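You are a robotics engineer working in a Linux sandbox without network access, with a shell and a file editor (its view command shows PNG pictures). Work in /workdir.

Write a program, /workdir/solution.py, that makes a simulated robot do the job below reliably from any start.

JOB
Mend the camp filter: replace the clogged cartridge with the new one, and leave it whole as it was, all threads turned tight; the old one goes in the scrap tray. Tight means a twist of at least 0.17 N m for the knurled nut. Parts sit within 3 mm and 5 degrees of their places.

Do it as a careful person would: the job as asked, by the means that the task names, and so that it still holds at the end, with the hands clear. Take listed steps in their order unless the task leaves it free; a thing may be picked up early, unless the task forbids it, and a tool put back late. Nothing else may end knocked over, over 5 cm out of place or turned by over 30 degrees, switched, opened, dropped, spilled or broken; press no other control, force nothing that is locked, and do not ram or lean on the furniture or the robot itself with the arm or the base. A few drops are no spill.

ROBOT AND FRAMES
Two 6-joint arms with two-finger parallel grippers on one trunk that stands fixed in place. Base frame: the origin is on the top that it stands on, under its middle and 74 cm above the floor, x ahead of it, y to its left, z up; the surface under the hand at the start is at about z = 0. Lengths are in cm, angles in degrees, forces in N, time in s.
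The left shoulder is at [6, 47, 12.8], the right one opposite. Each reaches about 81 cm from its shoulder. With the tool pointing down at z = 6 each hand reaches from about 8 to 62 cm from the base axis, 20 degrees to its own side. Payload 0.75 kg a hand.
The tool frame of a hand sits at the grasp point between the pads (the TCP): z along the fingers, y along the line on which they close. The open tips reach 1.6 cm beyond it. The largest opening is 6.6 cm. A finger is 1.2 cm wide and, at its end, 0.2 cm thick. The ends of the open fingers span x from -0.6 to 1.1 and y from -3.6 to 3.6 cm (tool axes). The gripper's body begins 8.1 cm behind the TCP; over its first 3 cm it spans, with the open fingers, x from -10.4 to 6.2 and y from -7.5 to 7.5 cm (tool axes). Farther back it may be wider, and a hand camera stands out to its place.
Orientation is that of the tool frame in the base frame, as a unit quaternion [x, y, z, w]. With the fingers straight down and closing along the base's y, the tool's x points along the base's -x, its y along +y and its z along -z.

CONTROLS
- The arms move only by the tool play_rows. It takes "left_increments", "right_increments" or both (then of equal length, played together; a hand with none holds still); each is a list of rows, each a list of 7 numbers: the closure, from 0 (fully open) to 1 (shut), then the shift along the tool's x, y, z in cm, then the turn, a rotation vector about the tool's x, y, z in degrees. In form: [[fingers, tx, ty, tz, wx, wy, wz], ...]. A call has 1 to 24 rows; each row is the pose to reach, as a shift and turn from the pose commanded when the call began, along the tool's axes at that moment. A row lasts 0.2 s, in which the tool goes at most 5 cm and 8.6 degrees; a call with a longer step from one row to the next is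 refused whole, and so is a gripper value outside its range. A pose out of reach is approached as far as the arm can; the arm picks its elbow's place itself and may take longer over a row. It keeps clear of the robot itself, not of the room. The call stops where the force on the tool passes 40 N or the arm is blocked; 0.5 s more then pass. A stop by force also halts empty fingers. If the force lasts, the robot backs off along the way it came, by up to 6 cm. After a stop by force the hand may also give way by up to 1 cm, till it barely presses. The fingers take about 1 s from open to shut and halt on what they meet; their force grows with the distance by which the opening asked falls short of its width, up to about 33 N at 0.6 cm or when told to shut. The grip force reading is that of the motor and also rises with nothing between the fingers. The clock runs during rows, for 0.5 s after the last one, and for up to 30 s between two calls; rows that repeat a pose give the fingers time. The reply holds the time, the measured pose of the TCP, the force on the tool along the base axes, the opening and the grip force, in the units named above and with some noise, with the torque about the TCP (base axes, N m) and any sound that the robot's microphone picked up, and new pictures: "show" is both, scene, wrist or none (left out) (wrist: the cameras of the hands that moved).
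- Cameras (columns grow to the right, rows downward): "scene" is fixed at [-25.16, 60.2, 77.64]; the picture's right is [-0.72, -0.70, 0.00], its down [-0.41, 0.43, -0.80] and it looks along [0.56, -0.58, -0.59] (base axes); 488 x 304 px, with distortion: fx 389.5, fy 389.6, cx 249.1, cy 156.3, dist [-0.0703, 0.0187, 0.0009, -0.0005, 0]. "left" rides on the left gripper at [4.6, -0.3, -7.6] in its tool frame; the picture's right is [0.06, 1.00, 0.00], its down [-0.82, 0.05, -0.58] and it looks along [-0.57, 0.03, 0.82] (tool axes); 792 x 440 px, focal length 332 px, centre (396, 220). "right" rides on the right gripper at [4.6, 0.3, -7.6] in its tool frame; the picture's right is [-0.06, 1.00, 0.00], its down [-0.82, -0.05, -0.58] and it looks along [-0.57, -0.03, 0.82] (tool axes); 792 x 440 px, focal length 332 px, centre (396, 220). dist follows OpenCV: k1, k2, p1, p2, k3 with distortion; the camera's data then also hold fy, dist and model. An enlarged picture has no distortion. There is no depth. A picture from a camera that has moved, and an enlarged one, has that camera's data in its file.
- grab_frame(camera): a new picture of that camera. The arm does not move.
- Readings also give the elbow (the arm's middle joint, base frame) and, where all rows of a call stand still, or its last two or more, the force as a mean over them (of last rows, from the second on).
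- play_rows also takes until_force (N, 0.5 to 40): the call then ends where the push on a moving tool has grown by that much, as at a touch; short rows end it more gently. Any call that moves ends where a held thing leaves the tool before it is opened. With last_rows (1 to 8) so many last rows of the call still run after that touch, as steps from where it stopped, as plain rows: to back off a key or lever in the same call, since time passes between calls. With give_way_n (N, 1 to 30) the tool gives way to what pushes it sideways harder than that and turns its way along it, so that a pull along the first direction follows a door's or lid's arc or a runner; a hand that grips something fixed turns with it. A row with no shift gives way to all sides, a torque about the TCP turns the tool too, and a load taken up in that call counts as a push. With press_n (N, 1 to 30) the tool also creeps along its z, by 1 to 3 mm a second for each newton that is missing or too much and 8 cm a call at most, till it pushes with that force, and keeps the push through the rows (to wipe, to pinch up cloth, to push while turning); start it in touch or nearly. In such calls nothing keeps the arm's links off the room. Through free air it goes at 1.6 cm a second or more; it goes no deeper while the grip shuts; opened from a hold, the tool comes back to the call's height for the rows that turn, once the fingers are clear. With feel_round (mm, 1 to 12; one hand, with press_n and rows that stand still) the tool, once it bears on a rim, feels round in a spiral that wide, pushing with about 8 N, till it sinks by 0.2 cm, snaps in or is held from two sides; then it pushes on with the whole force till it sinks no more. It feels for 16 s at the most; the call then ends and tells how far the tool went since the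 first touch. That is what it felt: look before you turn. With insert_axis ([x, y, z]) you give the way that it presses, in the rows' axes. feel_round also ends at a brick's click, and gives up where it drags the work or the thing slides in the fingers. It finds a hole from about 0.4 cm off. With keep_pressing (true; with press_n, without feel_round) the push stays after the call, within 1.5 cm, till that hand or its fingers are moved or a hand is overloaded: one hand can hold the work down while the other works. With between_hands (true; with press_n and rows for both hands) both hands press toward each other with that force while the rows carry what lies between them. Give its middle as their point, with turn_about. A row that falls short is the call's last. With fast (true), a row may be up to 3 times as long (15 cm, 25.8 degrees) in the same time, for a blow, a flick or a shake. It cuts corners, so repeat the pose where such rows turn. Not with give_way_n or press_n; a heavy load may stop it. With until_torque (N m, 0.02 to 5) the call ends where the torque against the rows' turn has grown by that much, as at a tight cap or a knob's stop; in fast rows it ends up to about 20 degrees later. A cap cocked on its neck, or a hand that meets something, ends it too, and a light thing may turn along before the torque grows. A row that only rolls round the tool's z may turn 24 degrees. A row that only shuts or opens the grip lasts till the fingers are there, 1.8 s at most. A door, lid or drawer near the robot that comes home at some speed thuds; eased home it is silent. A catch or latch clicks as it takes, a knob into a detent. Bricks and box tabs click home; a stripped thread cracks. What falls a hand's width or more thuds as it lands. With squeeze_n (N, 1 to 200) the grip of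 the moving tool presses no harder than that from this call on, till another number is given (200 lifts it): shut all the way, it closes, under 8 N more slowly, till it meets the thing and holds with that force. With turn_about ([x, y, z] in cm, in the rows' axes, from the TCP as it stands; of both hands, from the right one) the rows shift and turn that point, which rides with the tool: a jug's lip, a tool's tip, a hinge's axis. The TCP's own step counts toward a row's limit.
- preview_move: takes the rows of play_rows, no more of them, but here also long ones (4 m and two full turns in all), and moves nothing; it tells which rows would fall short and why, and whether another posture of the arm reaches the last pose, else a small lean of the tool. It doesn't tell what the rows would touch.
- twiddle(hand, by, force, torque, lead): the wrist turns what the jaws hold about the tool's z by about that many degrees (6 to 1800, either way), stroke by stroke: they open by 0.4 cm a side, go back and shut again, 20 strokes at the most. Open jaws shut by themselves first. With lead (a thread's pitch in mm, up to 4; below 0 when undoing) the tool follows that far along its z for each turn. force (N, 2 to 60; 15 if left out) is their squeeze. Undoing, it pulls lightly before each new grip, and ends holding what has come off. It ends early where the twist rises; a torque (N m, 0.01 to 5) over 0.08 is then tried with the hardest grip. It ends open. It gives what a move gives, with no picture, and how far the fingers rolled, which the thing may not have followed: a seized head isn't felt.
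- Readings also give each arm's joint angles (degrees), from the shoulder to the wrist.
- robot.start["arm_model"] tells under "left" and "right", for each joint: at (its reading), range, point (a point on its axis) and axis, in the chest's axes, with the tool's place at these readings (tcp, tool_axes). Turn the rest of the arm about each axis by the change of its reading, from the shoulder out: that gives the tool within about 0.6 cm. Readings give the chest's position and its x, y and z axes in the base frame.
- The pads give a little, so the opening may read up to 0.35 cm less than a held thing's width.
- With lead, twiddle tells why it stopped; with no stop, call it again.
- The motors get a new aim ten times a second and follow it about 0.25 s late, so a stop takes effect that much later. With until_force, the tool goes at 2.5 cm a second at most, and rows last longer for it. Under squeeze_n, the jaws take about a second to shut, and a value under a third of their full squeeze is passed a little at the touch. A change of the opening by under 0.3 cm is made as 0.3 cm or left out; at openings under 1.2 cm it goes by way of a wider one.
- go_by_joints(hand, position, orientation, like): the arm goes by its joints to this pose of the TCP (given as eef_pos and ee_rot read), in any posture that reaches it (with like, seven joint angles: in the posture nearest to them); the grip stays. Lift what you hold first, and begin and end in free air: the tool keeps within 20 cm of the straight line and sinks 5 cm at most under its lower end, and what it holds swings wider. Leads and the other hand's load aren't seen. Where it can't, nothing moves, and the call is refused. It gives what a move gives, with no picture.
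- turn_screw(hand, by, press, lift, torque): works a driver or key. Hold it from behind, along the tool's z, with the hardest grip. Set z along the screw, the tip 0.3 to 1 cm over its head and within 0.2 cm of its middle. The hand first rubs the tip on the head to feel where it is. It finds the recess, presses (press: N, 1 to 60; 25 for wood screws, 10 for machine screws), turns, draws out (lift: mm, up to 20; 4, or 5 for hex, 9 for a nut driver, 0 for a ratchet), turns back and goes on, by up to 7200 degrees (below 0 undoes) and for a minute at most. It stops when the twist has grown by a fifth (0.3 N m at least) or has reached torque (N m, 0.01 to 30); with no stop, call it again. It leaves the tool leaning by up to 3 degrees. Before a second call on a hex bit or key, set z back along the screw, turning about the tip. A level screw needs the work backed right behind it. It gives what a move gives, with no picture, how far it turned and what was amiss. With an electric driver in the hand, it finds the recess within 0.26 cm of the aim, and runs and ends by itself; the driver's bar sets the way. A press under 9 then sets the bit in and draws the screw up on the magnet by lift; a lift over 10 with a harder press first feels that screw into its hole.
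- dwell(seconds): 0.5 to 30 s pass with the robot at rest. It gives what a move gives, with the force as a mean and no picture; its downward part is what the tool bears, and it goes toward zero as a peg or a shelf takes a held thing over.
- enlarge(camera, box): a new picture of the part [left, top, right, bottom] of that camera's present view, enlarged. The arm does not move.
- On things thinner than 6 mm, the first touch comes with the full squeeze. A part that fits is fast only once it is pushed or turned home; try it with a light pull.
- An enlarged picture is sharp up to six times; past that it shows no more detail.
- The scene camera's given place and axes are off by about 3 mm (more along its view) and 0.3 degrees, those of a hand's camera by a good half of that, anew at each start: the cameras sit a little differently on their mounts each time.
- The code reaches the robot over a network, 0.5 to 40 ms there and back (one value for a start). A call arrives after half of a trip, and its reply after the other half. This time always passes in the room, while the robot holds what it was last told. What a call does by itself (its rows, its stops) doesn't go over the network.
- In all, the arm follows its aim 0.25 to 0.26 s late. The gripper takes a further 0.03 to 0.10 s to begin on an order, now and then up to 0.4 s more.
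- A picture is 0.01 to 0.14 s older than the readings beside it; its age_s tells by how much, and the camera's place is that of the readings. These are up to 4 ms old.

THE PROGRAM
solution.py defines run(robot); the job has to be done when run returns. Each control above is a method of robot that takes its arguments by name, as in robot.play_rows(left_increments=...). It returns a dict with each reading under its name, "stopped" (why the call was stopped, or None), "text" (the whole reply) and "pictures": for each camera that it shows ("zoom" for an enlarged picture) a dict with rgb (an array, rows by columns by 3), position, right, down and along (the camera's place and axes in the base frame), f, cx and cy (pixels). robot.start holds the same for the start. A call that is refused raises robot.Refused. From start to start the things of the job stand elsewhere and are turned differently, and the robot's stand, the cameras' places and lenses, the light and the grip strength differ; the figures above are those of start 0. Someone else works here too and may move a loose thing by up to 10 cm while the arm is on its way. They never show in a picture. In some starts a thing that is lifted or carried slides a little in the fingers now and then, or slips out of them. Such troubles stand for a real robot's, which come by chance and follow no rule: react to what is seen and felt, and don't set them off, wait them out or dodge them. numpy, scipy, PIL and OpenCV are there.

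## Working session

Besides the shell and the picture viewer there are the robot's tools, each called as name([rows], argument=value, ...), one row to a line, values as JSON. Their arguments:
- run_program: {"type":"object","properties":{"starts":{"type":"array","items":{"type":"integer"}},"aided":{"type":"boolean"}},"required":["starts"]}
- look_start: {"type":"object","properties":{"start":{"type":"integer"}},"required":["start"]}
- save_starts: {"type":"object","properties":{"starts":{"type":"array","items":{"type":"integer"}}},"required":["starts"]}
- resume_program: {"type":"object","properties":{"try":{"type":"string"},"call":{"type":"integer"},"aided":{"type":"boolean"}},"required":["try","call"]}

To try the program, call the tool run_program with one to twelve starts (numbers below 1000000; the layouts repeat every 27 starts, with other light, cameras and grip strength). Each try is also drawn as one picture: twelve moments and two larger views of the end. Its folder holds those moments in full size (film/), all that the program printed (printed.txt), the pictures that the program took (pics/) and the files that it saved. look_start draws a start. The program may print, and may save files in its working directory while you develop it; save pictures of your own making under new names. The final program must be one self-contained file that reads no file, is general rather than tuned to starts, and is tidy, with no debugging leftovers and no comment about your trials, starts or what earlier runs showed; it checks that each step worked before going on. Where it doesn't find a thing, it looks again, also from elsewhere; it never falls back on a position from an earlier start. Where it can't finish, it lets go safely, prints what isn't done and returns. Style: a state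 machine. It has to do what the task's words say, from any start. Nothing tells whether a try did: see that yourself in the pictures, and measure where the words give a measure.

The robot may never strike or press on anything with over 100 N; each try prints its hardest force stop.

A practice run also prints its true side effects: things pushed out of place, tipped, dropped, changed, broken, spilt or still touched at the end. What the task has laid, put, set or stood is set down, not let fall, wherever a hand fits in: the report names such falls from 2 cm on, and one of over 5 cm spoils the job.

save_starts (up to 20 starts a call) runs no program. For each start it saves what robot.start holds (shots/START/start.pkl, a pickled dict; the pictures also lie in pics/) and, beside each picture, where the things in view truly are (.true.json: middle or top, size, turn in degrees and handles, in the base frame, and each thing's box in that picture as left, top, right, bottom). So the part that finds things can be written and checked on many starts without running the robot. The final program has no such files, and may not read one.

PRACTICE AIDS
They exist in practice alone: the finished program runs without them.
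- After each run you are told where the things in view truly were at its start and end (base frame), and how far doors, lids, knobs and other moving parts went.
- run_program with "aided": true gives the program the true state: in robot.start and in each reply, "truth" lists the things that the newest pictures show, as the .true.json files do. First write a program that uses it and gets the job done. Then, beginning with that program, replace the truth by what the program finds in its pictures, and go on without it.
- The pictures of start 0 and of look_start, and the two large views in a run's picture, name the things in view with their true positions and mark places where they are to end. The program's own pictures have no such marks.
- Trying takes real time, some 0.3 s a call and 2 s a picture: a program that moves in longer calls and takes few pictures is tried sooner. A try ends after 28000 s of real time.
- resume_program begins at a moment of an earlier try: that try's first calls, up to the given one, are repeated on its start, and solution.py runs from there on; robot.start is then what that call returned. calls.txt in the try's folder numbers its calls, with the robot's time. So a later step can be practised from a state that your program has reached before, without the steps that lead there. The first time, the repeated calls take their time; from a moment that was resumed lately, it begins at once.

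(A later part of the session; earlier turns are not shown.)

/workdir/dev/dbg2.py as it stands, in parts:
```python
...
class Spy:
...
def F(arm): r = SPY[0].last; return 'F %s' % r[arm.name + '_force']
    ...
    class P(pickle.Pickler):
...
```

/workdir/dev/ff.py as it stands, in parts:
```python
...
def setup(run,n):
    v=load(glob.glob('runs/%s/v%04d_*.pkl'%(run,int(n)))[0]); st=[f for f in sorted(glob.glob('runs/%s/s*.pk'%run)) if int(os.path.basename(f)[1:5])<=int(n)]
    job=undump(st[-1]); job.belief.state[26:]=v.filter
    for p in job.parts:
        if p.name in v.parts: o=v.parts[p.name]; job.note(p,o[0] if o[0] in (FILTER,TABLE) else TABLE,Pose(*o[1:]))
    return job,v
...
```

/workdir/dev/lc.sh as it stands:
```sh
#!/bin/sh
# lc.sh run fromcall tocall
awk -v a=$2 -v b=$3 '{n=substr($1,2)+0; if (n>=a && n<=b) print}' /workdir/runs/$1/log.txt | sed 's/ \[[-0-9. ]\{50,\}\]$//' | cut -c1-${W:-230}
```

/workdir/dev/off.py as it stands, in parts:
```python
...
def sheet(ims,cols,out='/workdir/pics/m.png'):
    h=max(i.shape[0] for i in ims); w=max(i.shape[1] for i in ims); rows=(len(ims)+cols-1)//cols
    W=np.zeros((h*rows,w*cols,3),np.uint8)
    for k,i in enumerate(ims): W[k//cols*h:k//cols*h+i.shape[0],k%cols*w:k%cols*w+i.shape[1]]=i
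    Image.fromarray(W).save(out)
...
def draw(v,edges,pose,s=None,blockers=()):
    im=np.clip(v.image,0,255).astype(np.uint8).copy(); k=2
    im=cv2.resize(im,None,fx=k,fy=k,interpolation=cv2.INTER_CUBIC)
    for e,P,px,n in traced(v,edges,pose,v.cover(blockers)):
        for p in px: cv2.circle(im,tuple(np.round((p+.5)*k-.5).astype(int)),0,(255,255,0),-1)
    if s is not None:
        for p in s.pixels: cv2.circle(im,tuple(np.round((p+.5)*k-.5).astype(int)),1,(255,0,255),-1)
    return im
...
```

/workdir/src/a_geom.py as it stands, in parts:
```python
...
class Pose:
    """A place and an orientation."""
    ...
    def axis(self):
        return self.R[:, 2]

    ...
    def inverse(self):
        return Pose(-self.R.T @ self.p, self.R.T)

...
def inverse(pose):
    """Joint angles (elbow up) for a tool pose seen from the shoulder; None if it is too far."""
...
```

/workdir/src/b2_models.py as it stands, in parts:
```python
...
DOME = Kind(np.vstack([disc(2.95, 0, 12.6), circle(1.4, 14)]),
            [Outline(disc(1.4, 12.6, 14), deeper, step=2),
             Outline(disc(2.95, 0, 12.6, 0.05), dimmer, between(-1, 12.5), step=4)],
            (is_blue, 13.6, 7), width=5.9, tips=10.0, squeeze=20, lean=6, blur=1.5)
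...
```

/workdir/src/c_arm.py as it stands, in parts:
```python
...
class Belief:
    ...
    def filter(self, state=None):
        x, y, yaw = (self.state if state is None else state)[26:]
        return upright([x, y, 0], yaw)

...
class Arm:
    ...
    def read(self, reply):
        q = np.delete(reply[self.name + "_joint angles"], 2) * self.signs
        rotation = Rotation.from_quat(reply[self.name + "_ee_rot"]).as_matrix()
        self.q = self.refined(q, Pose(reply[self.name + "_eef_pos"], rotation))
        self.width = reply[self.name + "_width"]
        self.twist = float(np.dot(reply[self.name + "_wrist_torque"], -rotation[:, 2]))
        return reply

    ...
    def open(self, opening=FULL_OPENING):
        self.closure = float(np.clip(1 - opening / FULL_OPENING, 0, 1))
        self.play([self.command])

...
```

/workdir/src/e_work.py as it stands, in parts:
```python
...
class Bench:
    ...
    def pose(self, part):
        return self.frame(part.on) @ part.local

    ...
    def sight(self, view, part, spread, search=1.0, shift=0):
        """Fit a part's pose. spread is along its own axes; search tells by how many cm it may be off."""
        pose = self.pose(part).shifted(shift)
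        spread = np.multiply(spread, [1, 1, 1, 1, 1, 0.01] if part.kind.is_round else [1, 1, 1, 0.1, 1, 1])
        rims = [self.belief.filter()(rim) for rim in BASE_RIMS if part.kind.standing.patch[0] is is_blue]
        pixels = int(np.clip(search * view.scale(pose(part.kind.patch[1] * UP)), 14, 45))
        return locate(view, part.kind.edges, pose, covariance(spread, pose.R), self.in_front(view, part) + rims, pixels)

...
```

run_program(starts=[100,101,102,103,104,105,106,107,108,109,110,111], aided=true)

```text
start 100: the program ran to its end; ended at 1135 s after 860 calls; force stops 0; side effects: none; picture: runs/040_start100/film.png
truly, at the start (base frame, cm): new cartridge middle [24.4, -13.5, 4.3], turned -130.0 degrees; seal ring middle [37.0, -5.0, 11.2], turned -90.0 degrees; carbon block middle [37.0, -5.0, 13.2], turned -90.0 degrees; strainer disc middle [37.0, -5.0, 14.5], turned -90.0 degrees; filter dome middle [37.0, -5.0, 10.0], turned -90.0 degrees; yoke bar middle [37.0, -5.0, 17.5], turned -90.0 degrees; knurled nut middle [37.0, 0.2, 18.8], turned -90.0 degrees; knurled nut middle [37.0, -10.2, 18.8], turned -90.0 degrees; clogged cartridge middle [37.0, -5.0, 8.1], turned -90.0 degrees; scrap top [38.0, 22.0, 0.4], turned -90.0 degrees; filter base middle [37.0, -5.0, 9.4], turned -90.0 degrees; scrap tray middle [38.0, 22.0, 1.3], turned -90.0 degrees; filter leaflet middle [63.1, 20.3, 13.3], turned -87.0 degrees
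truly, at the end (base frame, cm): new cartridge middle [37.3, -6.0, 8.1], turned 133.0 degrees; seal ring middle [37.3, -6.0, 11.2], turned -91.0 degrees; carbon block middle [37.3, -6.1, 13.2], turned -91.0 degrees; strainer disc middle [37.3, -6.0, 14.5], turned -91.0 degrees; filter dome middle [37.3, -6.0, 10.0], turned -91.0 degrees; yoke bar middle [37.3, -6.0, 17.5], turned -92.0 degrees; knurled nut middle [37.4, -0.7, 18.9], turned 156.0 degrees; knurled nut middle [37.2, -11.1, 18.8], turned 86.0 degrees; clogged cartridge middle [37.8, 22.2, 4.7], turned -52.0 degrees; scrap top [38.0, 22.0, 0.4], turned -90.0 degrees; scrap tray middle [38.0, 22.0, 1.3], turned -90.0 degrees
calls 860 clock 1135.3

start 101: the program ran to its end; ended at 1060 s after 830 calls; force stops 0; side effects: wf base was pushed out of place; picture: runs/040_start101/film.png
truly, at the start (base frame, cm): new cartridge middle [48.8, -18.1, 4.3], turned -131.0 degrees; seal ring middle [37.0, 5.0, 11.2], turned -90.0 degrees; carbon block middle [37.0, 5.0, 13.2], turned -90.0 degrees; strainer disc middle [37.0, 5.0, 14.5], turned -90.0 degrees; filter dome middle [37.0, 5.0, 10.0], turned -90.0 degrees; yoke bar middle [37.0, 5.0, 17.5], turned -90.0 degrees; knurled nut middle [37.0, 10.2, 18.8], turned -90.0 degrees; knurled nut middle [37.0, -0.2, 18.8], turned -90.0 degrees; clogged cartridge middle [37.0, 5.0, 8.1], turned -90.0 degrees; scrap top [38.0, 32.0, 0.4], turned -90.0 degrees; filter base middle [37.0, 5.0, 9.4], turned -90.0 degrees; scrap tray middle [38.0, 32.0, 1.3], turned -90.0 degrees; filter leaflet middle [56.7, 28.3, 13.3], turned -95.0 degrees
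truly, at the end (base frame, cm): new cartridge middle [37.1, -14.5, 8.1], turned -115.0 degrees; seal ring middle [37.1, -14.5, 11.2], turned -94.0 degrees; carbon block middle [37.1, -14.5, 13.2], turned -95.0 degrees; strainer disc middle [37.1, -14.5, 14.5], turned -95.0 degrees; filter dome middle [18.6, -7.1, 7.0], turned -74.0 degrees; yoke bar middle [49.3, -43.8, 0.5], turned -176.0 degrees; knurled nut middle [35.6, -36.0, 0.9], turned -109.0 degrees; knurled nut middle [20.6, -21.0, 0.9], turned -3.0 degrees; clogged cartridge middle [37.6, 32.1, 4.7], turned -39.0 degrees; scrap top [38.1, 32.0, 0.4], turned -90.0 degrees; scrap tray middle [38.1, 32.0, 1.3], turned -90.0 degrees; filter leaflet middle [56.7, 28.3, 13.3], turned -95.0 degrees
Setback: the dome did not go all the way down
Setback: the dome did not go all the way down
Setback: the dome did not go all the way down
Setback: the dome did not go all the way down
Not done: the dome is not on the filter
Not done: the yoke is not on the filter
Not done: the near nut is not on the filter
Not done: the far nut is not on the filter
Not done: the filter is not back where it stood
calls 830 clock 1059.8

start 102: the program ran to its end; ended at 1063 s after 832 calls; force stops 0; side effects: none; picture: runs/040_start102/film.png
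truly, at the start (base frame, cm): new cartridge middle [14.8, -7.4, 4.3], turned -96.0 degrees; carbon block middle [27.0, 5.0, 13.2], turned -90.0 degrees; strainer disc middle [27.0, 5.0, 14.5], turned -90.0 degrees; filter dome middle [27.0, 5.0, 10.0], turned -90.0 degrees; yoke bar middle [27.0, 5.0, 17.5], turned -90.0 degrees; knurled nut middle [27.0, 10.2, 18.8], turned -90.0 degrees; knurled nut middle [27.0, -0.2, 18.8], turned -90.0 degrees; clogged cartridge middle [27.0, 5.0, 8.1], turned -90.0 degrees; scrap top [28.0, 32.0, 0.4], turned -90.0 degrees; scrap tray middle [28.0, 32.0, 1.3], turned -90.0 degrees; filter leaflet middle [50.0, 31.9, 13.3], turned -86.0 degrees; filter base middle [27.0, 5.0, 9.4], turned -90.0 degrees
truly, at the end (base frame, cm): new cartridge middle [28.3, 4.4, 8.1], turned -28.0 degrees; carbon block middle [28.3, 4.4, 13.2], turned -111.0 degrees; strainer disc middle [28.3, 4.5, 14.5], turned -110.0 degrees; filter dome middle [28.3, 4.4, 10.0], turned -91.0 degrees; yoke bar middle [28.3, 4.5, 17.5], turned -92.0 degrees; knurled nut middle [28.3, 9.6, 18.9], turned -152.0 degrees; knurled nut middle [28.2, -0.8, 18.8], turned 69.0 degrees; clogged cartridge middle [27.8, 32.2, 4.7], turned -24.0 degrees; scrap top [28.0, 32.0, 0.4], turned -90.0 degrees; filter leaflet middle [50.0, 31.9, 13.3], turned -86.0 degrees; scrap tray middle [28.0, 32.0, 1.3], turned -90.0 degrees
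calls 832 clock 1063.3

start 103: the program ran to its end; ended at 1060 s after 843 calls; force stops 0; side effects: none; picture: runs/040_start103/film.png
truly, at the start (base frame, cm): new cartridge middle [45.3, -18.9, 4.3], turned -64.0 degrees; seal ring middle [32.0, -5.0, 11.2], turned -90.0 degrees; carbon block middle [32.0, -5.0, 13.2], turned -90.0 degrees; strainer disc middle [32.0, -5.0, 14.5], turned -90.0 degrees; filter dome middle [32.0, -5.0, 10.0], turned -90.0 degrees; yoke bar middle [32.0, -5.0, 17.5], turned -90.0 degrees; knurled nut middle [32.0, 0.2, 18.8], turned -90.0 degrees; knurled nut middle [32.0, -10.2, 18.8], turned -90.0 degrees; clogged cartridge middle [32.0, -5.0, 8.1], turned -90.0 degrees; scrap top [33.0, 22.0, 0.4], turned -90.0 degrees; filter base middle [32.0, -5.0, 9.4], turned -90.0 degrees; scrap tray middle [33.0, 22.0, 1.3], turned -90.0 degrees; filter leaflet middle [57.0, 8.1, 13.3], turned -85.0 degrees
truly, at the end (base frame, cm): new cartridge middle [32.4, -5.7, 8.1], turned -3.0 degrees; seal ring middle [32.4, -5.7, 11.2], turned -88.0 degrees; carbon block middle [32.4, -5.7, 13.2], turned -91.0 degrees; strainer disc middle [32.4, -5.7, 14.5], turned -92.0 degrees; filter dome middle [32.4, -5.7, 10.0], turned -92.0 degrees; yoke bar middle [32.4, -5.6, 17.5], turned -92.0 degrees; knurled nut middle [32.5, -0.4, 18.9], turned 179.0 degrees; knurled nut middle [32.3, -10.8, 18.8], turned 132.0 degrees; clogged cartridge middle [33.2, 22.2, 4.7], turned -56.0 degrees; scrap top [33.0, 22.0, 0.4], turned -90.0 degrees; scrap tray middle [33.0, 22.0, 1.3], turned -90.0 degrees
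calls 843 clock 1060.0

start 104: the program ran to its end; ended at 121 s after 115 calls; force stops 0; side effects: none; picture: runs/040_start104/film.png
truly, at the start (base frame, cm): new cartridge middle [23.3, -17.7, 4.3], turned -155.0 degrees; carbon block middle [27.0, 0.0, 13.2], turned -90.0 degrees; strainer disc middle [27.0, 0.0, 14.5], turned -90.0 degrees; filter dome middle [27.0, 0.0, 10.0], turned -90.0 degrees; yoke bar middle [27.0, 0.0, 17.5], turned -90.0 degrees; knurled nut middle [27.0, 5.2, 18.8], turned -90.0 degrees; knurled nut middle [27.0, -5.2, 18.8], turned -90.0 degrees; clogged cartridge middle [27.0, 0.0, 8.1], turned -90.0 degrees; scrap top [28.0, 27.0, 0.4], turned -90.0 degrees; scrap tray middle [28.0, 27.0, 1.3], turned -90.0 degrees; filter leaflet middle [56.1, 29.8, 13.3], turned -83.0 degrees; filter base middle [27.0, 0.0, 9.4], turned -90.0 degrees
truly, at the end (base frame, cm): new cartridge middle [19.5, -12.1, 2.1], turned -146.0 degrees; seal ring middle [27.0, 0.0, 11.2], turned -90.0 degrees; carbon block middle [27.0, 0.0, 13.2], turned -90.0 degrees; strainer disc middle [27.0, 0.0, 14.5], turned -90.0 degrees; filter dome middle [27.0, 0.0, 10.0], turned -90.0 degrees; yoke bar middle [27.0, 0.0, 17.5], turned -90.0 degrees; knurled nut middle [27.0, 5.2, 18.8], turned -90.0 degrees; knurled nut middle [27.0, -5.2, 18.8], turned -90.0 degrees; clogged cartridge middle [27.0, 0.0, 8.1], turned -90.0 degrees; scrap top [28.0, 27.0, 0.4], turned -90.0 degrees; scrap tray middle [28.0, 27.0, 1.3], turned -90.0 degrees; filter leaflet middle [56.1, 29.8, 13.3], turned -83.0 degrees
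Setback: the right arm was stopped: stopped in row 5 (right hand): the held thing left the tool; the commanded pose is now the measured one
Setback: there is no room for the hand at the new cartridge
Setback: there is no room for the hand at the new cartridge
Setback: there is no room for the hand at the new cartridge
Not done: the clogged cartridge is not in the scrap tray
Not done: the new cartridge is not on the filter
calls 115 clock 121.2

start 105: the program ran to its end; ended at 1066 s after 830 calls; force stops 0; side effects: none; picture: runs/040_start105/film.png
truly, at the start (base frame, cm): new cartridge middle [16.2, -9.1, 4.3], turned 71.0 degrees; seal ring middle [32.0, -5.0, 11.2], turned -90.0 degrees; carbon block middle [32.0, -5.0, 13.2], turned -90.0 degrees; strainer disc middle [32.0, -5.0, 14.5], turned -90.0 degrees; filter dome middle [32.0, -5.0, 10.0], turned -90.0 degrees; yoke bar middle [32.0, -5.0, 17.5], turned -90.0 degrees; knurled nut middle [32.0, 0.2, 18.8], turned -90.0 degrees; knurled nut middle [32.0, -10.2, 18.8], turned -90.0 degrees; clogged cartridge middle [32.0, -5.0, 8.1], turned -90.0 degrees; scrap top [33.0, 22.0, 0.4], turned -90.0 degrees; filter base middle [32.0, -5.0, 9.4], turned -90.0 degrees; scrap tray middle [33.0, 22.0, 1.3], turned -90.0 degrees; filter leaflet middle [57.5, 27.7, 13.3], turned -74.0 degrees
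truly, at the end (base frame, cm): new cartridge middle [31.1, -5.5, 8.1], turned 53.0 degrees; carbon block middle [31.2, -5.4, 13.2], turned -90.0 degrees; strainer disc middle [31.2, -5.4, 14.5], turned -90.0 degrees; filter dome middle [31.2, -5.5, 10.0], turned -91.0 degrees; yoke bar middle [31.2, -5.6, 17.5], turned -90.0 degrees; knurled nut middle [31.2, -0.3, 18.9], turned 167.0 degrees; knurled nut middle [31.2, -10.7, 18.8], turned 48.0 degrees; clogged cartridge middle [33.0, 22.1, 4.7], turned -37.0 degrees; scrap top [33.0, 22.0, 0.4], turned -90.0 degrees; scrap tray middle [33.0, 22.0, 1.3], turned -90.0 degrees; filter leaflet middle [57.5, 27.7, 13.3], turned -74.0 degrees
calls 830 clock 1066.0

start 106: the program ran to its end; ended at 1143 s after 887 calls; force stops 0; side effects: none; picture: runs/040_start106/film.png
truly, at the start (base frame, cm): new cartridge middle [32.1, -14.6, 4.3], turned 177.0 degrees; seal ring middle [27.0, 5.0, 11.2], turned -90.0 degrees; carbon block middle [27.0, 5.0, 13.2], turned -90.0 degrees; strainer disc middle [27.0, 5.0, 14.5], turned -90.0 degrees; filter dome middle [27.0, 5.0, 10.0], turned -90.0 degrees; yoke bar middle [27.0, 5.0, 17.5], turned -90.0 degrees; knurled nut middle [27.0, 10.2, 18.8], turned -90.0 degrees; knurled nut middle [27.0, -0.2, 18.8], turned -90.0 degrees; clogged cartridge middle [27.0, 5.0, 8.1], turned -90.0 degrees; scrap top [28.0, 32.0, 0.4], turned -90.0 degrees; scrap tray middle [28.0, 32.0, 1.3], turned -90.0 degrees; filter base middle [27.0, 5.0, 9.4], turned -90.0 degrees; filter leaflet middle [53.3, 34.8, 13.3], turned -106.0 degrees
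truly, at the end (base frame, cm): new cartridge middle [28.2, 4.6, 8.1], turned -178.0 degrees; seal ring middle [28.2, 4.5, 11.2], turned -180.0 degrees; carbon block middle [28.2, 4.5, 13.2], turned -111.0 degrees; strainer disc middle [28.2, 4.5, 14.5], turned -110.0 degrees; filter dome middle [28.2, 4.6, 10.0], turned -92.0 degrees; yoke bar middle [28.2, 4.7, 17.5], turned -91.0 degrees; knurled nut middle [28.2, 9.8, 18.9], turned 143.0 degrees; knurled nut middle [28.1, -0.6, 18.8], turned 62.0 degrees; clogged cartridge middle [27.8, 32.1, 4.7], turned -3.0 degrees; scrap top [28.0, 32.0, 0.4], turned -90.0 degrees; scrap tray middle [28.0, 32.0, 1.3], turned -90.0 degrees; filter leaflet middle [53.3, 34.8, 13.3], turned -106.0 degrees
calls 887 clock 1142.7

start 107: the program ran to its end; ended at 1140 s after 860 calls; force stops 0; side effects: none; picture: runs/040_start107/film.png
truly, at the start (base frame, cm): new cartridge middle [24.1, -17.2, 4.3], turned 161.0 degrees; carbon block middle [37.0, -10.0, 13.2], turned -90.0 degrees; strainer disc middle [37.0, -10.0, 14.5], turned -90.0 degrees; filter dome middle [37.0, -10.0, 10.0], turned -90.0 degrees; yoke bar middle [37.0, -10.0, 17.5], turned -90.0 degrees; knurled nut middle [37.0, -4.8, 18.8], turned -90.0 degrees; knurled nut middle [37.0, -15.2, 18.8], turned -90.0 degrees; clogged cartridge middle [37.0, -10.0, 8.1], turned -90.0 degrees; scrap top [38.0, 17.0, 0.4], turned -90.0 degrees; filter base middle [37.0, -10.0, 9.4], turned -90.0 degrees; scrap tray middle [38.0, 17.0, 1.3], turned -90.0 degrees
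truly, at the end (base frame, cm): new cartridge middle [36.8, -10.6, 8.1], turned 37.0 degrees; carbon block middle [36.8, -10.7, 13.2], turned -90.0 degrees; strainer disc middle [36.8, -10.7, 14.5], turned -90.0 degrees; filter dome middle [36.8, -10.7, 10.0], turned -92.0 degrees; yoke bar middle [36.8, -10.6, 17.5], turned -91.0 degrees; knurled nut middle [36.9, -5.4, 18.9], turned 172.0 degrees; knurled nut middle [36.7, -15.8, 18.8], turned 70.0 degrees; clogged cartridge middle [38.2, 17.0, 4.7], turned -119.0 degrees; scrap top [38.0, 17.0, 0.4], turned -90.0 degrees; scrap tray middle [38.0, 17.0, 1.3], turned -90.0 degrees
calls 860 clock 1139.9

start 108: the program ran to its end; ended at 1072 s after 803 calls; force stops 0; side effects: none; picture: runs/040_start108/film.png
truly, at the start (base frame, cm): new cartridge middle [27.3, -34.5, 4.3], turned -44.0 degrees; carbon block middle [22.0, -10.0, 13.2], turned -90.0 degrees; strainer disc middle [22.0, -10.0, 14.5], turned -90.0 degrees; filter dome middle [22.0, -10.0, 10.0], turned -90.0 degrees; yoke bar middle [22.0, -10.0, 17.5], turned -90.0 degrees; knurled nut middle [22.0, -4.8, 18.8], turned -90.0 degrees; knurled nut middle [22.0, -15.2, 18.8], turned -90.0 degrees; clogged cartridge middle [22.0, -10.0, 8.1], turned -90.0 degrees; scrap top [23.0, 17.0, 0.4], turned -90.0 degrees; filter base middle [22.0, -10.0, 9.4], turned -90.0 degrees; scrap tray middle [23.0, 17.0, 1.3], turned -90.0 degrees
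truly, at the end (base frame, cm): new cartridge middle [21.7, -10.0, 8.1], turned -18.0 degrees; seal ring middle [21.7, -10.0, 11.2], turned -55.0 degrees; carbon block middle [21.7, -10.0, 13.2], turned -90.0 degrees; strainer disc middle [21.6, -10.0, 14.5], turned -89.0 degrees; filter dome middle [21.7, -10.1, 10.0], turned -90.0 degrees; yoke bar middle [21.8, -10.0, 17.5], turned -90.0 degrees; knurled nut middle [21.8, -4.8, 18.9], turned -177.0 degrees; knurled nut middle [21.7, -15.2, 18.8], turned 89.0 degrees; clogged cartridge middle [23.2, 17.2, 4.7], turned -27.0 degrees; scrap top [23.0, 17.0, 0.4], turned -90.0 degrees; scrap tray middle [23.0, 17.0, 1.3], turned -90.0 degrees
calls 803 clock 1072.3

start 109: the program ran to its end; ended at 1002 s after 767 calls; force stops 0; side effects: none; picture: runs/040_start109/film.png
truly, at the start (base frame, cm): new cartridge middle [30.4, -37.2, 4.3], turned 25.0 degrees; carbon block middle [22.0, -10.0, 13.2], turned -90.0 degrees; strainer disc middle [22.0, -10.0, 14.5], turned -90.0 degrees; filter dome middle [22.0, -10.0, 10.0], turned -90.0 degrees; yoke bar middle [22.0, -10.0, 17.5], turned -90.0 degrees; knurled nut middle [22.0, -4.8, 18.8], turned -90.0 degrees; knurled nut middle [22.0, -15.2, 18.8], turned -90.0 degrees; clogged cartridge middle [22.0, -10.0, 8.1], turned -90.0 degrees; scrap top [23.0, 17.0, 0.4], turned -90.0 degrees; filter base middle [22.0, -10.0, 9.4], turned -90.0 degrees; filter leaflet middle [46.9, 18.0, 13.3], turned -72.0 degrees
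truly, at the end (base frame, cm): new cartridge middle [22.1, -10.0, 8.1], turned 57.0 degrees; seal ring middle [22.2, -10.1, 11.2], turned -92.0 degrees; carbon block middle [22.2, -10.1, 13.2], turned -92.0 degrees; strainer disc middle [22.2, -10.1, 14.5], turned -91.0 degrees; filter dome middle [22.2, -10.0, 10.0], turned -93.0 degrees; yoke bar middle [22.1, -10.0, 17.5], turned -92.0 degrees; knurled nut middle [22.2, -4.8, 18.9], turned 178.0 degrees; knurled nut middle [22.0, -15.2, 18.8], turned 68.0 degrees; clogged cartridge middle [23.1, 17.2, 4.7], turned -51.0 degrees; scrap top [23.1, 16.9, 0.4], turned -90.0 degrees; filter leaflet middle [46.9, 18.0, 13.3], turned -72.0 degrees; scrap tray middle [23.1, 16.9, 1.3], turned -90.0 degrees
calls 767 clock 1002.2

start 110: the program ran to its end; ended at 1166 s after 908 calls; force stops 0; side effects: none; picture: runs/040_start110/film.png
truly, at the start (base frame, cm): new cartridge middle [32.2, -15.5, 4.3], turned -122.0 degrees; seal ring middle [32.0, 5.0, 11.2], turned -90.0 degrees; carbon block middle [32.0, 5.0, 13.2], turned -90.0 degrees; strainer disc middle [32.0, 5.0, 14.5], turned -90.0 degrees; filter dome middle [32.0, 5.0, 10.0], turned -90.0 degrees; yoke bar middle [32.0, 5.0, 17.5], turned -90.0 degrees; knurled nut middle [32.0, 10.2, 18.8], turned -90.0 degrees; knurled nut middle [32.0, -0.2, 18.8], turned -90.0 degrees; clogged cartridge middle [32.0, 5.0, 8.1], turned -90.0 degrees; scrap top [33.0, 32.0, 0.4], turned -90.0 degrees; scrap tray middle [33.0, 32.0, 1.3], turned -90.0 degrees; filter base middle [32.0, 5.0, 9.4], turned -90.0 degrees; filter leaflet middle [57.4, 27.6, 13.3], turned -84.0 degrees
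truly, at the end (base frame, cm): new cartridge middle [32.8, 4.3, 8.1], turned -95.0 degrees; carbon block middle [32.9, 4.3, 13.2], turned -71.0 degrees; strainer disc middle [32.9, 4.3, 14.5], turned -71.0 degrees; filter dome middle [32.9, 4.2, 10.0], turned -91.0 degrees; yoke bar middle [32.8, 4.3, 17.5], turned -91.0 degrees; knurled nut middle [32.9, 9.5, 18.9], turned 152.0 degrees; knurled nut middle [32.7, -0.9, 18.8], turned 68.0 degrees; clogged cartridge middle [32.8, 32.0, 4.7], turned -46.0 degrees; scrap tray middle [33.0, 32.0, 1.3], turned -90.0 degrees; filter leaflet middle [57.4, 27.6, 13.3], turned -84.0 degrees
calls 908 clock 1165.9

start 111: the program ran to its end; ended at 1186 s after 902 calls; force stops 1, the hardest at 40 N; side effects: none; picture: runs/040_start111/film.png
truly, at the start (base frame, cm): new cartridge middle [31.0, -32.4, 4.3], turned -147.0 degrees; seal ring middle [27.0, -5.0, 11.2], turned -90.0 degrees; carbon block middle [27.0, -5.0, 13.2], turned -90.0 degrees; strainer disc middle [27.0, -5.0, 14.5], turned -90.0 degrees; filter dome middle [27.0, -5.0, 10.0], turned -90.0 degrees; yoke bar middle [27.0, -5.0, 17.5], turned -90.0 degrees; knurled nut middle [27.0, 0.2, 18.8], turned -90.0 degrees; knurled nut middle [27.0, -10.2, 18.8], turned -90.0 degrees; clogged cartridge middle [27.0, -5.0, 8.1], turned -90.0 degrees; scrap top [28.0, 22.0, 0.4], turned -90.0 degrees; filter base middle [27.0, -5.0, 9.4], turned -90.0 degrees; scrap tray middle [28.0, 22.0, 1.3], turned -90.0 degrees; filter leaflet middle [52.5, 16.1, 13.3], turned -85.0 degrees
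truly, at the end (base frame, cm): new cartridge middle [27.5, -5.2, 8.1], turned -122.0 degrees; seal ring middle [27.5, -5.2, 11.2], turned -92.0 degrees; carbon block middle [27.5, -5.3, 13.2], turned -92.0 degrees; strainer disc middle [27.5, -5.3, 14.5], turned -90.0 degrees; filter dome middle [27.5, -5.2, 10.0], turned -92.0 degrees; yoke bar middle [27.6, -5.2, 17.5], turned -92.0 degrees; knurled nut middle [27.6, 0.1, 18.9], turned 175.0 degrees; knurled nut middle [27.4, -10.3, 18.8], turned 42.0 degrees; clogged cartridge middle [28.2, 22.2, 4.7], turned -19.0 degrees; scrap top [28.0, 22.0, 0.4], turned -90.0 degrees; scrap tray middle [28.0, 22.0, 1.3], turned -90.0 degrees; filter leaflet middle [52.5, 16.1, 13.3], turned -85.0 degrees
Setback: the yoke is not under the hand
Setback: the right arm was stopped: stopped in row 5 (right hand): the force on the tool passed its limit at 40 N (the readings are from after the stop); the commanded pose is now the measured one
calls 902 clock 1186.3
```

```bash
cd /workdir; W=200 dev/lc.sh 040_start101 585 700 | grep -v "filter r" | sed 's/tilt \[[^]]*\]//' | head -90
```

```text
[586 769s]  sees dome True 130/0.67 [18.85 -7.16 -0.08]  true [18.5, -7.1, 7.0] tilt 0 err [ 0.35 -0.05 -0.08]
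[586 769s] view_filter
[589 773s] is_in_place dome
[593 776s]  sees dome False 14/0.12 [0. 0. 3.]  true [18.5, -7.1, 7.0] tilt 0 err [19.1  -7.36  3.  ]
[593 776s] is_in_place carbon block
[598 780s]  sees carbon block True 216/0.85 [-0.07  0.05 11.62]  true [37.1, -14.5, 13.2] tilt 0 err [ 0.44 -0.04  0.12]
[598 780s] find r dome
[601 783s]  spot dome True as 0 38 [18.82 -7.23 -0.05] true [18.5, -7.1, 7.0] tilt 0 err [ 0.32 -0.13 -0.05]
[601 783s]  examine r dome 
[604 785s]   spot dome True as 0 69 [18.78 -7.24 -0.02] true [18.5, -7.1, 7.0] tilt 0 err [ 0.28 -0.14 -0.02]
[604 785s] == STATE put_together 22:35:35
[604 785s] take r dome
[604 785s]  find r dome
[606 787s]   sees dome True 105/0.83 [18.83 -7.17 -0.03]  true [18.5, -7.1, 7.0] tilt 0 err [ 0.33 -0.07 -0.03]
[606 787s]  close_on r dome 72.13 6
[611 791s]   sees dome True 135/0.74 [18.88 -7.19 -0.05]  true [18.5, -7.1, 7.0] tilt 0 err [ 0.37 -0.09 -0.05]
[612 792s]   nod 0.66 -> 0.56 z 16.15 F [-1.5, -3.4, 3.0]
[612 792s]   settled [-0.03  0.04  0.1 ] [-0.59  0.26  0.31]
[614 794s]   sees dome True 237/0.81 [18.9  -7.2  -0.05]  true [18.5, -7.1, 7.0] tilt 0 err [ 0.39 -0.1  -0.05]
[615 796s]   settled [0.01 0.11 0.06] [ 0.2  -0.05 -0.07]
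[616 797s]   shut 5.8 19.6 F [0.4, -0.5, 4.5]
[618 798s]  sees dome True 249/0.86 [ 1.38 -0.06 11.59]  true [18.5, -7.3, 7.9] tilt 0 err [ 0.39 -0.01 -0.11]
[619 800s] fit dome
[620 800s]  sees dome True 279/0.97 [ 1.38 -0.07 11.58]  true [18.5, -7.4, 28.0] tilt 0 err [ 0.31  0.02 -0.07]
[623 804s]  sees dome True 244/0.87 [ 1.38 -0.06 11.58]  true [37.3, -14.5, 23.9] tilt 0 err [ 0.42 -0.05 -0.02]
[623 804s]  line_up dome 51.44 12 [0. 0. 0.]
[625 805s]   sees dome True 242/0.86 [ 1.38 -0.06 11.58]  true [37.2, -14.5, 22.5] tilt 0 err [ 0.41 -0.04  0.02]
[627 807s]   nod -0.14 -> -0.01 z 26.88 F [7.3, 6.5, -1.0]
[628 808s]   nod -0.26 -> -0.04 z 26.92 F [3.0, 4.4, -5.5]
[628 808s]   settled [ 0.01 -0.06 -0.09] [-0.39  0.15  0.07]
[629 809s]  nod 0.45 -> 0.59 z 26.33 F [-4.2, -4.0, -2.3]
[630 810s]  nod 0.45 -> 0.56 z 25.77 F [-7.6, -7.0, -4.6]
[630 810s]  line_up dome 51.44 0.80 [0. 0. 0.]
[634 815s]   nod -0.18 -> -0.03 z 15.66 F [5.9, 5.3, -4.5]
[635 816s]   nod -0.30 -> -0.03 z 15.69 F [3.3, 3.0, -6.6]
[636 818s]   settled [ 0.01 -0.02 -0.11] [ 0.14 -0.02  0.01]
[637 819s]  nod 0.45 -> 0.17 z 15.53 F [-3.9, -3.8, 4.5]
[638 820s]  nod 0.45 -> -0.00 z 15.53 F [-5.0, -5.7, 5.7]
[640 822s]  nod -0.40 -> -0.51 z 16.04 F [10.3, 11.0, 0.1]
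[644 834s]  nod 0.45 -> 0.43 z 15.07 F [-1.0, -0.5, 2.4]
[645 835s]  nod 0.45 -> 0.36 z 14.71 F [-7.4, -6.9, -0.7]
[646 836s]  nod 0.45 -> -0.00 z 14.71 F [-5.8, -6.2, 4.8]
[648 837s] !! TROUBLE the dome did not go all the way down fit < put_together
[648 837s] == STATE recover 22:36:48
[657 848s] set_down r dome [18.97 -7.06  0.  ] 72.00
[662 855s]  nod 0.45 -> 0.04 z 11.60 F [-2.9, -7.3, 7.7]
[666 860s]  sees dome True 126/0.66 [18.92 -7.26 -0.08]  true [18.6, -7.2, 7.0] tilt 0 err [ 0.32 -0.06 -0.08]
[666 860s] view_filter
[669 863s] is_in_place dome
[672 866s]  sees dome False 15/0.15 [0. 0. 3.]  true [18.6, -7.2, 7.0] tilt 0 err [18.97 -7.28  3.  ]
[672 866s] is_in_place carbon block
[676 869s]  sees carbon block True 113/0.78 [-0.07  0.05 11.63]  true [37.1, -14.5, 13.2] tilt 0 err [ 0.42 -0.05  0.13]
[676 869s] find r dome
[679 872s]  spot dome True as 0 109 [18.85 -7.29 -0.03] true [18.6, -7.2, 7.0] tilt 0 err [ 0.25 -0.09 -0.03]
[679 872s]  examine r dome 
[682 874s]   spot dome True as 0 69 [18.84 -7.35 -0.06] true [18.6, -7.2, 7.0] tilt 0 err [ 0.24 -0.15 -0.06]
[682 874s] == STATE put_together 22:37:37
[682 874s] take r dome
[682 874s]  find r dome
[684 875s]   sees dome True 105/0.83 [18.87 -7.29 -0.01]  true [18.6, -7.2, 7.0] tilt 0 err [ 0.27 -0.09 -0.01]
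[684 875s]  close_on r dome 72.03 6
[688 878s]   sees dome True 128/0.69 [18.91 -7.24 -0.08]  true [18.6, -7.2, 7.0] tilt 0 err [ 0.32 -0.04 -0.08]
[689 880s]   nod 0.66 -> 0.51 z 16.17 F [-0.7, -3.4, 1.1]
[690 881s]   nod 0.30 -> 0.28 z 15.89 F [-2.8, -7.0, 0.6]
[690 881s]   settled [ 0.    0.   -0.13] [-0.72  0.18 -0.17]
[692 883s]   sees dome True 237/0.81 [18.93 -7.23 -0.04]  true [18.6, -7.2, 7.0] tilt 0 err [ 0.32 -0.03 -0.04]
[693 884s]   settled [-0.03 -0.03 -0.03] [-0.13  0.17 -0.1 ]
[694 886s]   shut 5.8 19.5 F [1.2, 2.9, 0.8]
[696 887s]  sees dome True 258/0.88 [ 1.2  -0.04 11.53]  true [18.6, -7.3, 7.8] tilt 0 err [ 0.33 -0.07 -0.02]
[697 889s] fit dome
[698 889s]  sees dome True 268/0.91 [ 1.21 -0.04 11.52]  true [18.6, -7.5, 28.0] tilt 1 err [ 0.28 -0.04 -0.03]
```

```bash
cd /workdir; W=220 dev/lc.sh 040_start104 48 115 | sed 's/tilt \[[^]]*\]//' | head -50; echo; grep -B12 "ROBOT" runs/040_start111/log.txt | cut -c1-170 | tail -16
```

```text
[49 54s]   sees new cartridge True 83/0.97 [ 23.38 -17.48  -0.06]  true [23.3, -17.7, 4.3] tilt 0 err [ 0.08  0.22 -0.06]
[49 54s]  close_on r new cartridge 19.51 0.00
[53 58s]   sees new cartridge True 153/0.87 [ 23.68 -17.62   0.01]  true [23.3, -17.7, 4.3] tilt 0 err [0.38 0.08 0.01]
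[55 60s]   sees new cartridge True 191/0.85 [ 23.74 -17.65   0.04]  true [23.3, -17.7, 4.3] tilt 0 err [0.45 0.05 0.04]
[56 61s]   settled [-0.    0.02  0.03] [ 0.06 -0.1   0.08]
[57 63s]   shut 4.0 20.9 F [6.6, 8.7, 0.6]
[59 64s]  sees new cartridge True 133/0.76 [ 0.3  -0.02  6.38]  true [23.2, -17.8, 5.3] tilt 0 err [0.52 0.13 0.02]
[60 66s]    ROBOT: play_rows stopped in row 5 (right hand): the held thing left the tool; the commanded pose is now the measured one ['stopped in row 5 (right hand): the held thing left the tool; the commanded pose is no
[60 66s] !! TROUBLE the right arm was stopped: stopped in row 5 (right hand): the held thing left the tool; the commanded pose is now the measured one play < follow < follow < move < rise < pick < take < make_room
[60 66s] == STATE recover 22:20:46
[70 77s] view_filter
[72 79s]  filter r True 148/0.96 F [26.86  0.23] 91.3 err [-0.14  0.23] 1.3 tilt 0
[72 79s] find r new cartridge
[74 80s]  spot new cartridge True as 90 125 [ 19.39 -11.82   0.  ] true [19.5, -12.1, 2.1] tilt 90 err [-0.    0.11  0.  ]
[74 80s]  examine r new cartridge 
[77 82s]   spot new cartridge True as 90 125 [ 19.37 -11.76  -0.03] true [19.5, -12.1, 2.1] tilt 90 err [-0.02  0.17 -0.03]
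[77 82s] == STATE make_room 22:20:59
[77 82s] take r new cartridge
[77 82s]  find r new cartridge
[79 85s]   sees new cartridge True 137/0.99 [ 19.49 -11.84  -0.09]  true [19.5, -12.1, 2.1] tilt 90 err [ 0.1   0.1  -0.09]
[79 85s]  put_right r new cartridge
[79 85s] !! TROUBLE there is no room for the hand at the new cartridge put_right < take < make_room
[79 85s] == STATE recover 22:21:01
[88 95s] view_filter
[90 96s]  filter r True 177/0.96 F [26.84  0.26] 91.5 err [-0.16  0.26] 1.5 tilt 0
[90 96s] == STATE make_room 22:21:08
[90 96s] take r new cartridge
[90 96s]  find r new cartridge
[92 97s]   sees new cartridge True 136/0.99 [ 19.44 -11.85  -0.14]  true [19.5, -12.1, 2.1] tilt 90 err [ 0.06  0.09 -0.14]
[92 97s]  put_right r new cartridge
[92 97s] !! TROUBLE there is no room for the hand at the new cartridge put_right < take < make_room
[92 97s] == STATE recover 22:21:10
[101 106s] view_filter
[103 108s]  filter r True 185/0.96 F [26.84  0.24] 91.5 err [-0.16  0.24] 1.5 tilt 0
[103 108s] == STATE make_room 22:21:17
[103 108s] take r new cartridge
[103 108s]  find r new cartridge
[105 109s]   sees new cartridge True 134/0.97 [ 19.47 -11.85  -0.14]  true [19.5, -12.1, 2.1] tilt 90 err [ 0.08  0.09 -0.14]
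[105 109s]  put_right r new cartridge
[105 109s] !! TROUBLE there is no room for the hand at the new cartridge put_right < take < make_room
[105 109s] == STATE give_up 22:21:18

[637 832s]  sees near nut True 118/0.98 [-0.15 -0.07  2.18] tilt [-0.05 -0.11] true [41.8, -21.3, 1.9] tilt 0 err [-0.17  0.14  0.04]
[638 835s] start_nut near nut
[639 835s]  sees near nut True 116/0.97 [-0.17 -0.06  2.21] tilt [0.16 0.04] true [41.9, -21.3, 21.6] tilt 0 err [-0.22  0.19  0.04]
[642 841s]  filter r True 72/0.99 F [26.69 -7.86] 86.8 err [-0.41  0.24] -0.2 tilt 0 [-0.16  0.15 -0.46  0.89  0.82  0.79  0.24 -0.04 -0.31  0.05  0.14 -0.08  0.08]
[642 841s]  sees near nut True 104/0.94 [-0.16 -0.07  2.15] tilt [0.16 0.13] true [26.6, -13.4, 21.5] tilt 1 err [-0.35  0.24  0.11]
[642 841s]  line_up near nut 208.96 0.75 [0. 0. 0.]
[644 842s]   filter r True 83/0.99 F [26.69 -7.86] 86.8 err [-0.41  0.24] -0.2 tilt 0 [-0.16  0.15 -0.44  0.9   0.83  0.78  0.24 -0.04 -0.31  0.05  0.14 -0.08 -0.01]
[644 842s]   sees near nut True 106/0.91 [-0.15 -0.07  2.14] tilt [0.17 0.12] true [26.7, -13.5, 20.2] tilt 1 err [-0.35  0.31  0.07]
[646 844s]   nod 0.14 -> 0.09 z 21.28 F [-1.8, -2.5, 1.9]
[647 846s]   settled [-0.    0.02  0.03] [ 0.26 -0.05 -0.05]
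[648 846s]   filter r True 84/0.97 F [26.69 -7.86] 86.8 err [-0.41  0.24] -0.2 tilt 0 [-0.16  0.15 -0.44  0.9   0.85  0.78  0.24 -0.04 -0.31  0.05  0.14 -0.08  0.  ]
[648 846s]   sees near nut True 116/0.96 [-0.12 -0.07  2.09] tilt [-0.15 -0.54] true [26.6, -13.5, 19.9] tilt 0 err [-0.3   0.32  0.12]
[651 852s]    ROBOT: play_rows stopped in row 5 (right hand): the force on the tool passed its limit at 40 N (the readings are from after the stop); the commanded pose is
```

```bash
cd /workdir; grep -n "did not go" runs/040_start101/log.txt | cut -c1-60; W=200 dev/lc.sh 040_start101 540 576 | sed 's/tilt \[[^]]*\]//' | tail -22; cat > dev/t33.py <<'E'
exec(open('/workdir/dev/ff.py').read().split("if __name__")[0])
ims=[]
for a in sys.argv[1:]:
    run,n=a.split(':'); job,v=setup(run,n); P=Pose(*v.parts['dome'][1:]); F=job.belief.filter()
    job.dome=job.stack[-2]; s=job.sight(v,job.dome,[0.4,0.4,0.4,3,3,3],0.5)
    print(a,s.matched,round(s.share,2),'before',F.inverse()(P.p),P.axis[:2]*57.3,'after',F.inverse()(s.pose.p),s.pose.axis[:2]*57.3,[(t['centre'],t['tilt']) for t in v.truth.get('filter dome',[])],F.p)
    ims.append(cv2.resize(draw(v,DOME.edges,s.pose,s),(792,440),interpolation=cv2.INTER_AREA))
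sheet(ims,2)
E
ls runs/040_start101/v06[34]* runs/040_start101/v05[67]*; python3 dev/t33.py 040_start101:625 040_start101:632 040_start101:648
```

```text
351:[567 745s] !! TROUBLE the dome did not go all the way do
405:[648 837s] !! TROUBLE the dome did not go all the way do
459:[731 939s] !! TROUBLE the dome did not go all the way do
510:[810 1032s] !! TROUBLE the dome did not go all the way d
[543 704s]   settled [-0.04 -0.    0.01] [-0.06  0.06  0.04]
[544 705s]  nod 0.45 -> 0.44 z 26.52 F [-2.7, -2.6, 0.6]
[545 706s]  nod 0.45 -> 0.60 z 25.92 F [-9.6, -10.1, -7.8]
[546 708s]  nod 0.45 -> 0.51 z 25.41 F [-7.1, -5.5, -3.8]
[546 708s]  line_up dome 51.51 0.80 [0. 0. 0.]
[548 710s]   filter r True 273/0.90 F [ 37.63 -14.43] 86.6 err [ 0.43 -0.03] 0.6 tilt 0
[549 712s]   settled [-0.   -0.04 -0.08] [-0.12 -0.06  0.06]
[550 713s]  nod 0.45 -> 0.18 z 15.51 F [-4.4, -4.4, 4.2]
[551 714s]  nod 0.45 -> 0.01 z 15.50 F [-6.2, -5.9, 5.6]
[553 716s]  nod -0.40 -> -0.27 z 15.77 F [8.3, 8.7, -2.6]
[557 728s]  nod 0.45 -> 0.02 z 15.43 F [-6.7, -6.6, 3.8]
[559 730s]  nod -0.40 -> -0.28 z 15.71 F [7.7, 8.4, -2.7]
[563 742s]  nod 0.45 -> 0.49 z 14.78 F [-3.4, -2.3, 1.3]
[564 743s]  nod 0.45 -> 0.19 z 14.60 F [-4.5, -6.6, 2.4]
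[565 744s]  nod 0.45 -> 0.01 z 14.59 F [-2.2, -3.2, 9.2]
[567 745s]  filter r True 365/0.91 F [ 37.62 -14.45] 86.6 err [ 0.42 -0.05] 0.6 tilt 0
[567 745s] !! TROUBLE the dome did not go all the way down fit < put_together
[567 745s] == STATE recover 22:34:56
[576 757s] set_down r dome [18.97 -7.06  0.  ] 72.00
runs/040_start101/v0567_r.pkl
runs/040_start101/v0579_r.pkl
runs/040_start101/v0632_r.pkl
runs/040_start101/v0648_r.pkl
040_start101:625 239 0.84 before [-0.1  -0.02 15.53] [0.13 0.42] after [ 0.   -0.24 15.55] [-0.97 -0.04] [([37.2, -14.5, 22.5], 0)] [ 37.59 -14.47   0.  ]
040_start101:632 174 0.68 before [0.02 0.02 4.4 ] [0.14 0.11] after [ 0.15 -0.25  4.4 ] [-1.03 -0.37] [([37.2, -14.4, 11.4], 0)] [ 37.58 -14.48   0.  ]
040_start101:648 172 0.66 before [ 0.03 -0.28  3.05] [-0.2   0.11] after [ 0.34 -0.69  3.05] [-2.21 -1.29] [([37.3, -14.4, 10.1], 1)] [ 37.58 -14.48   0.  ]
```

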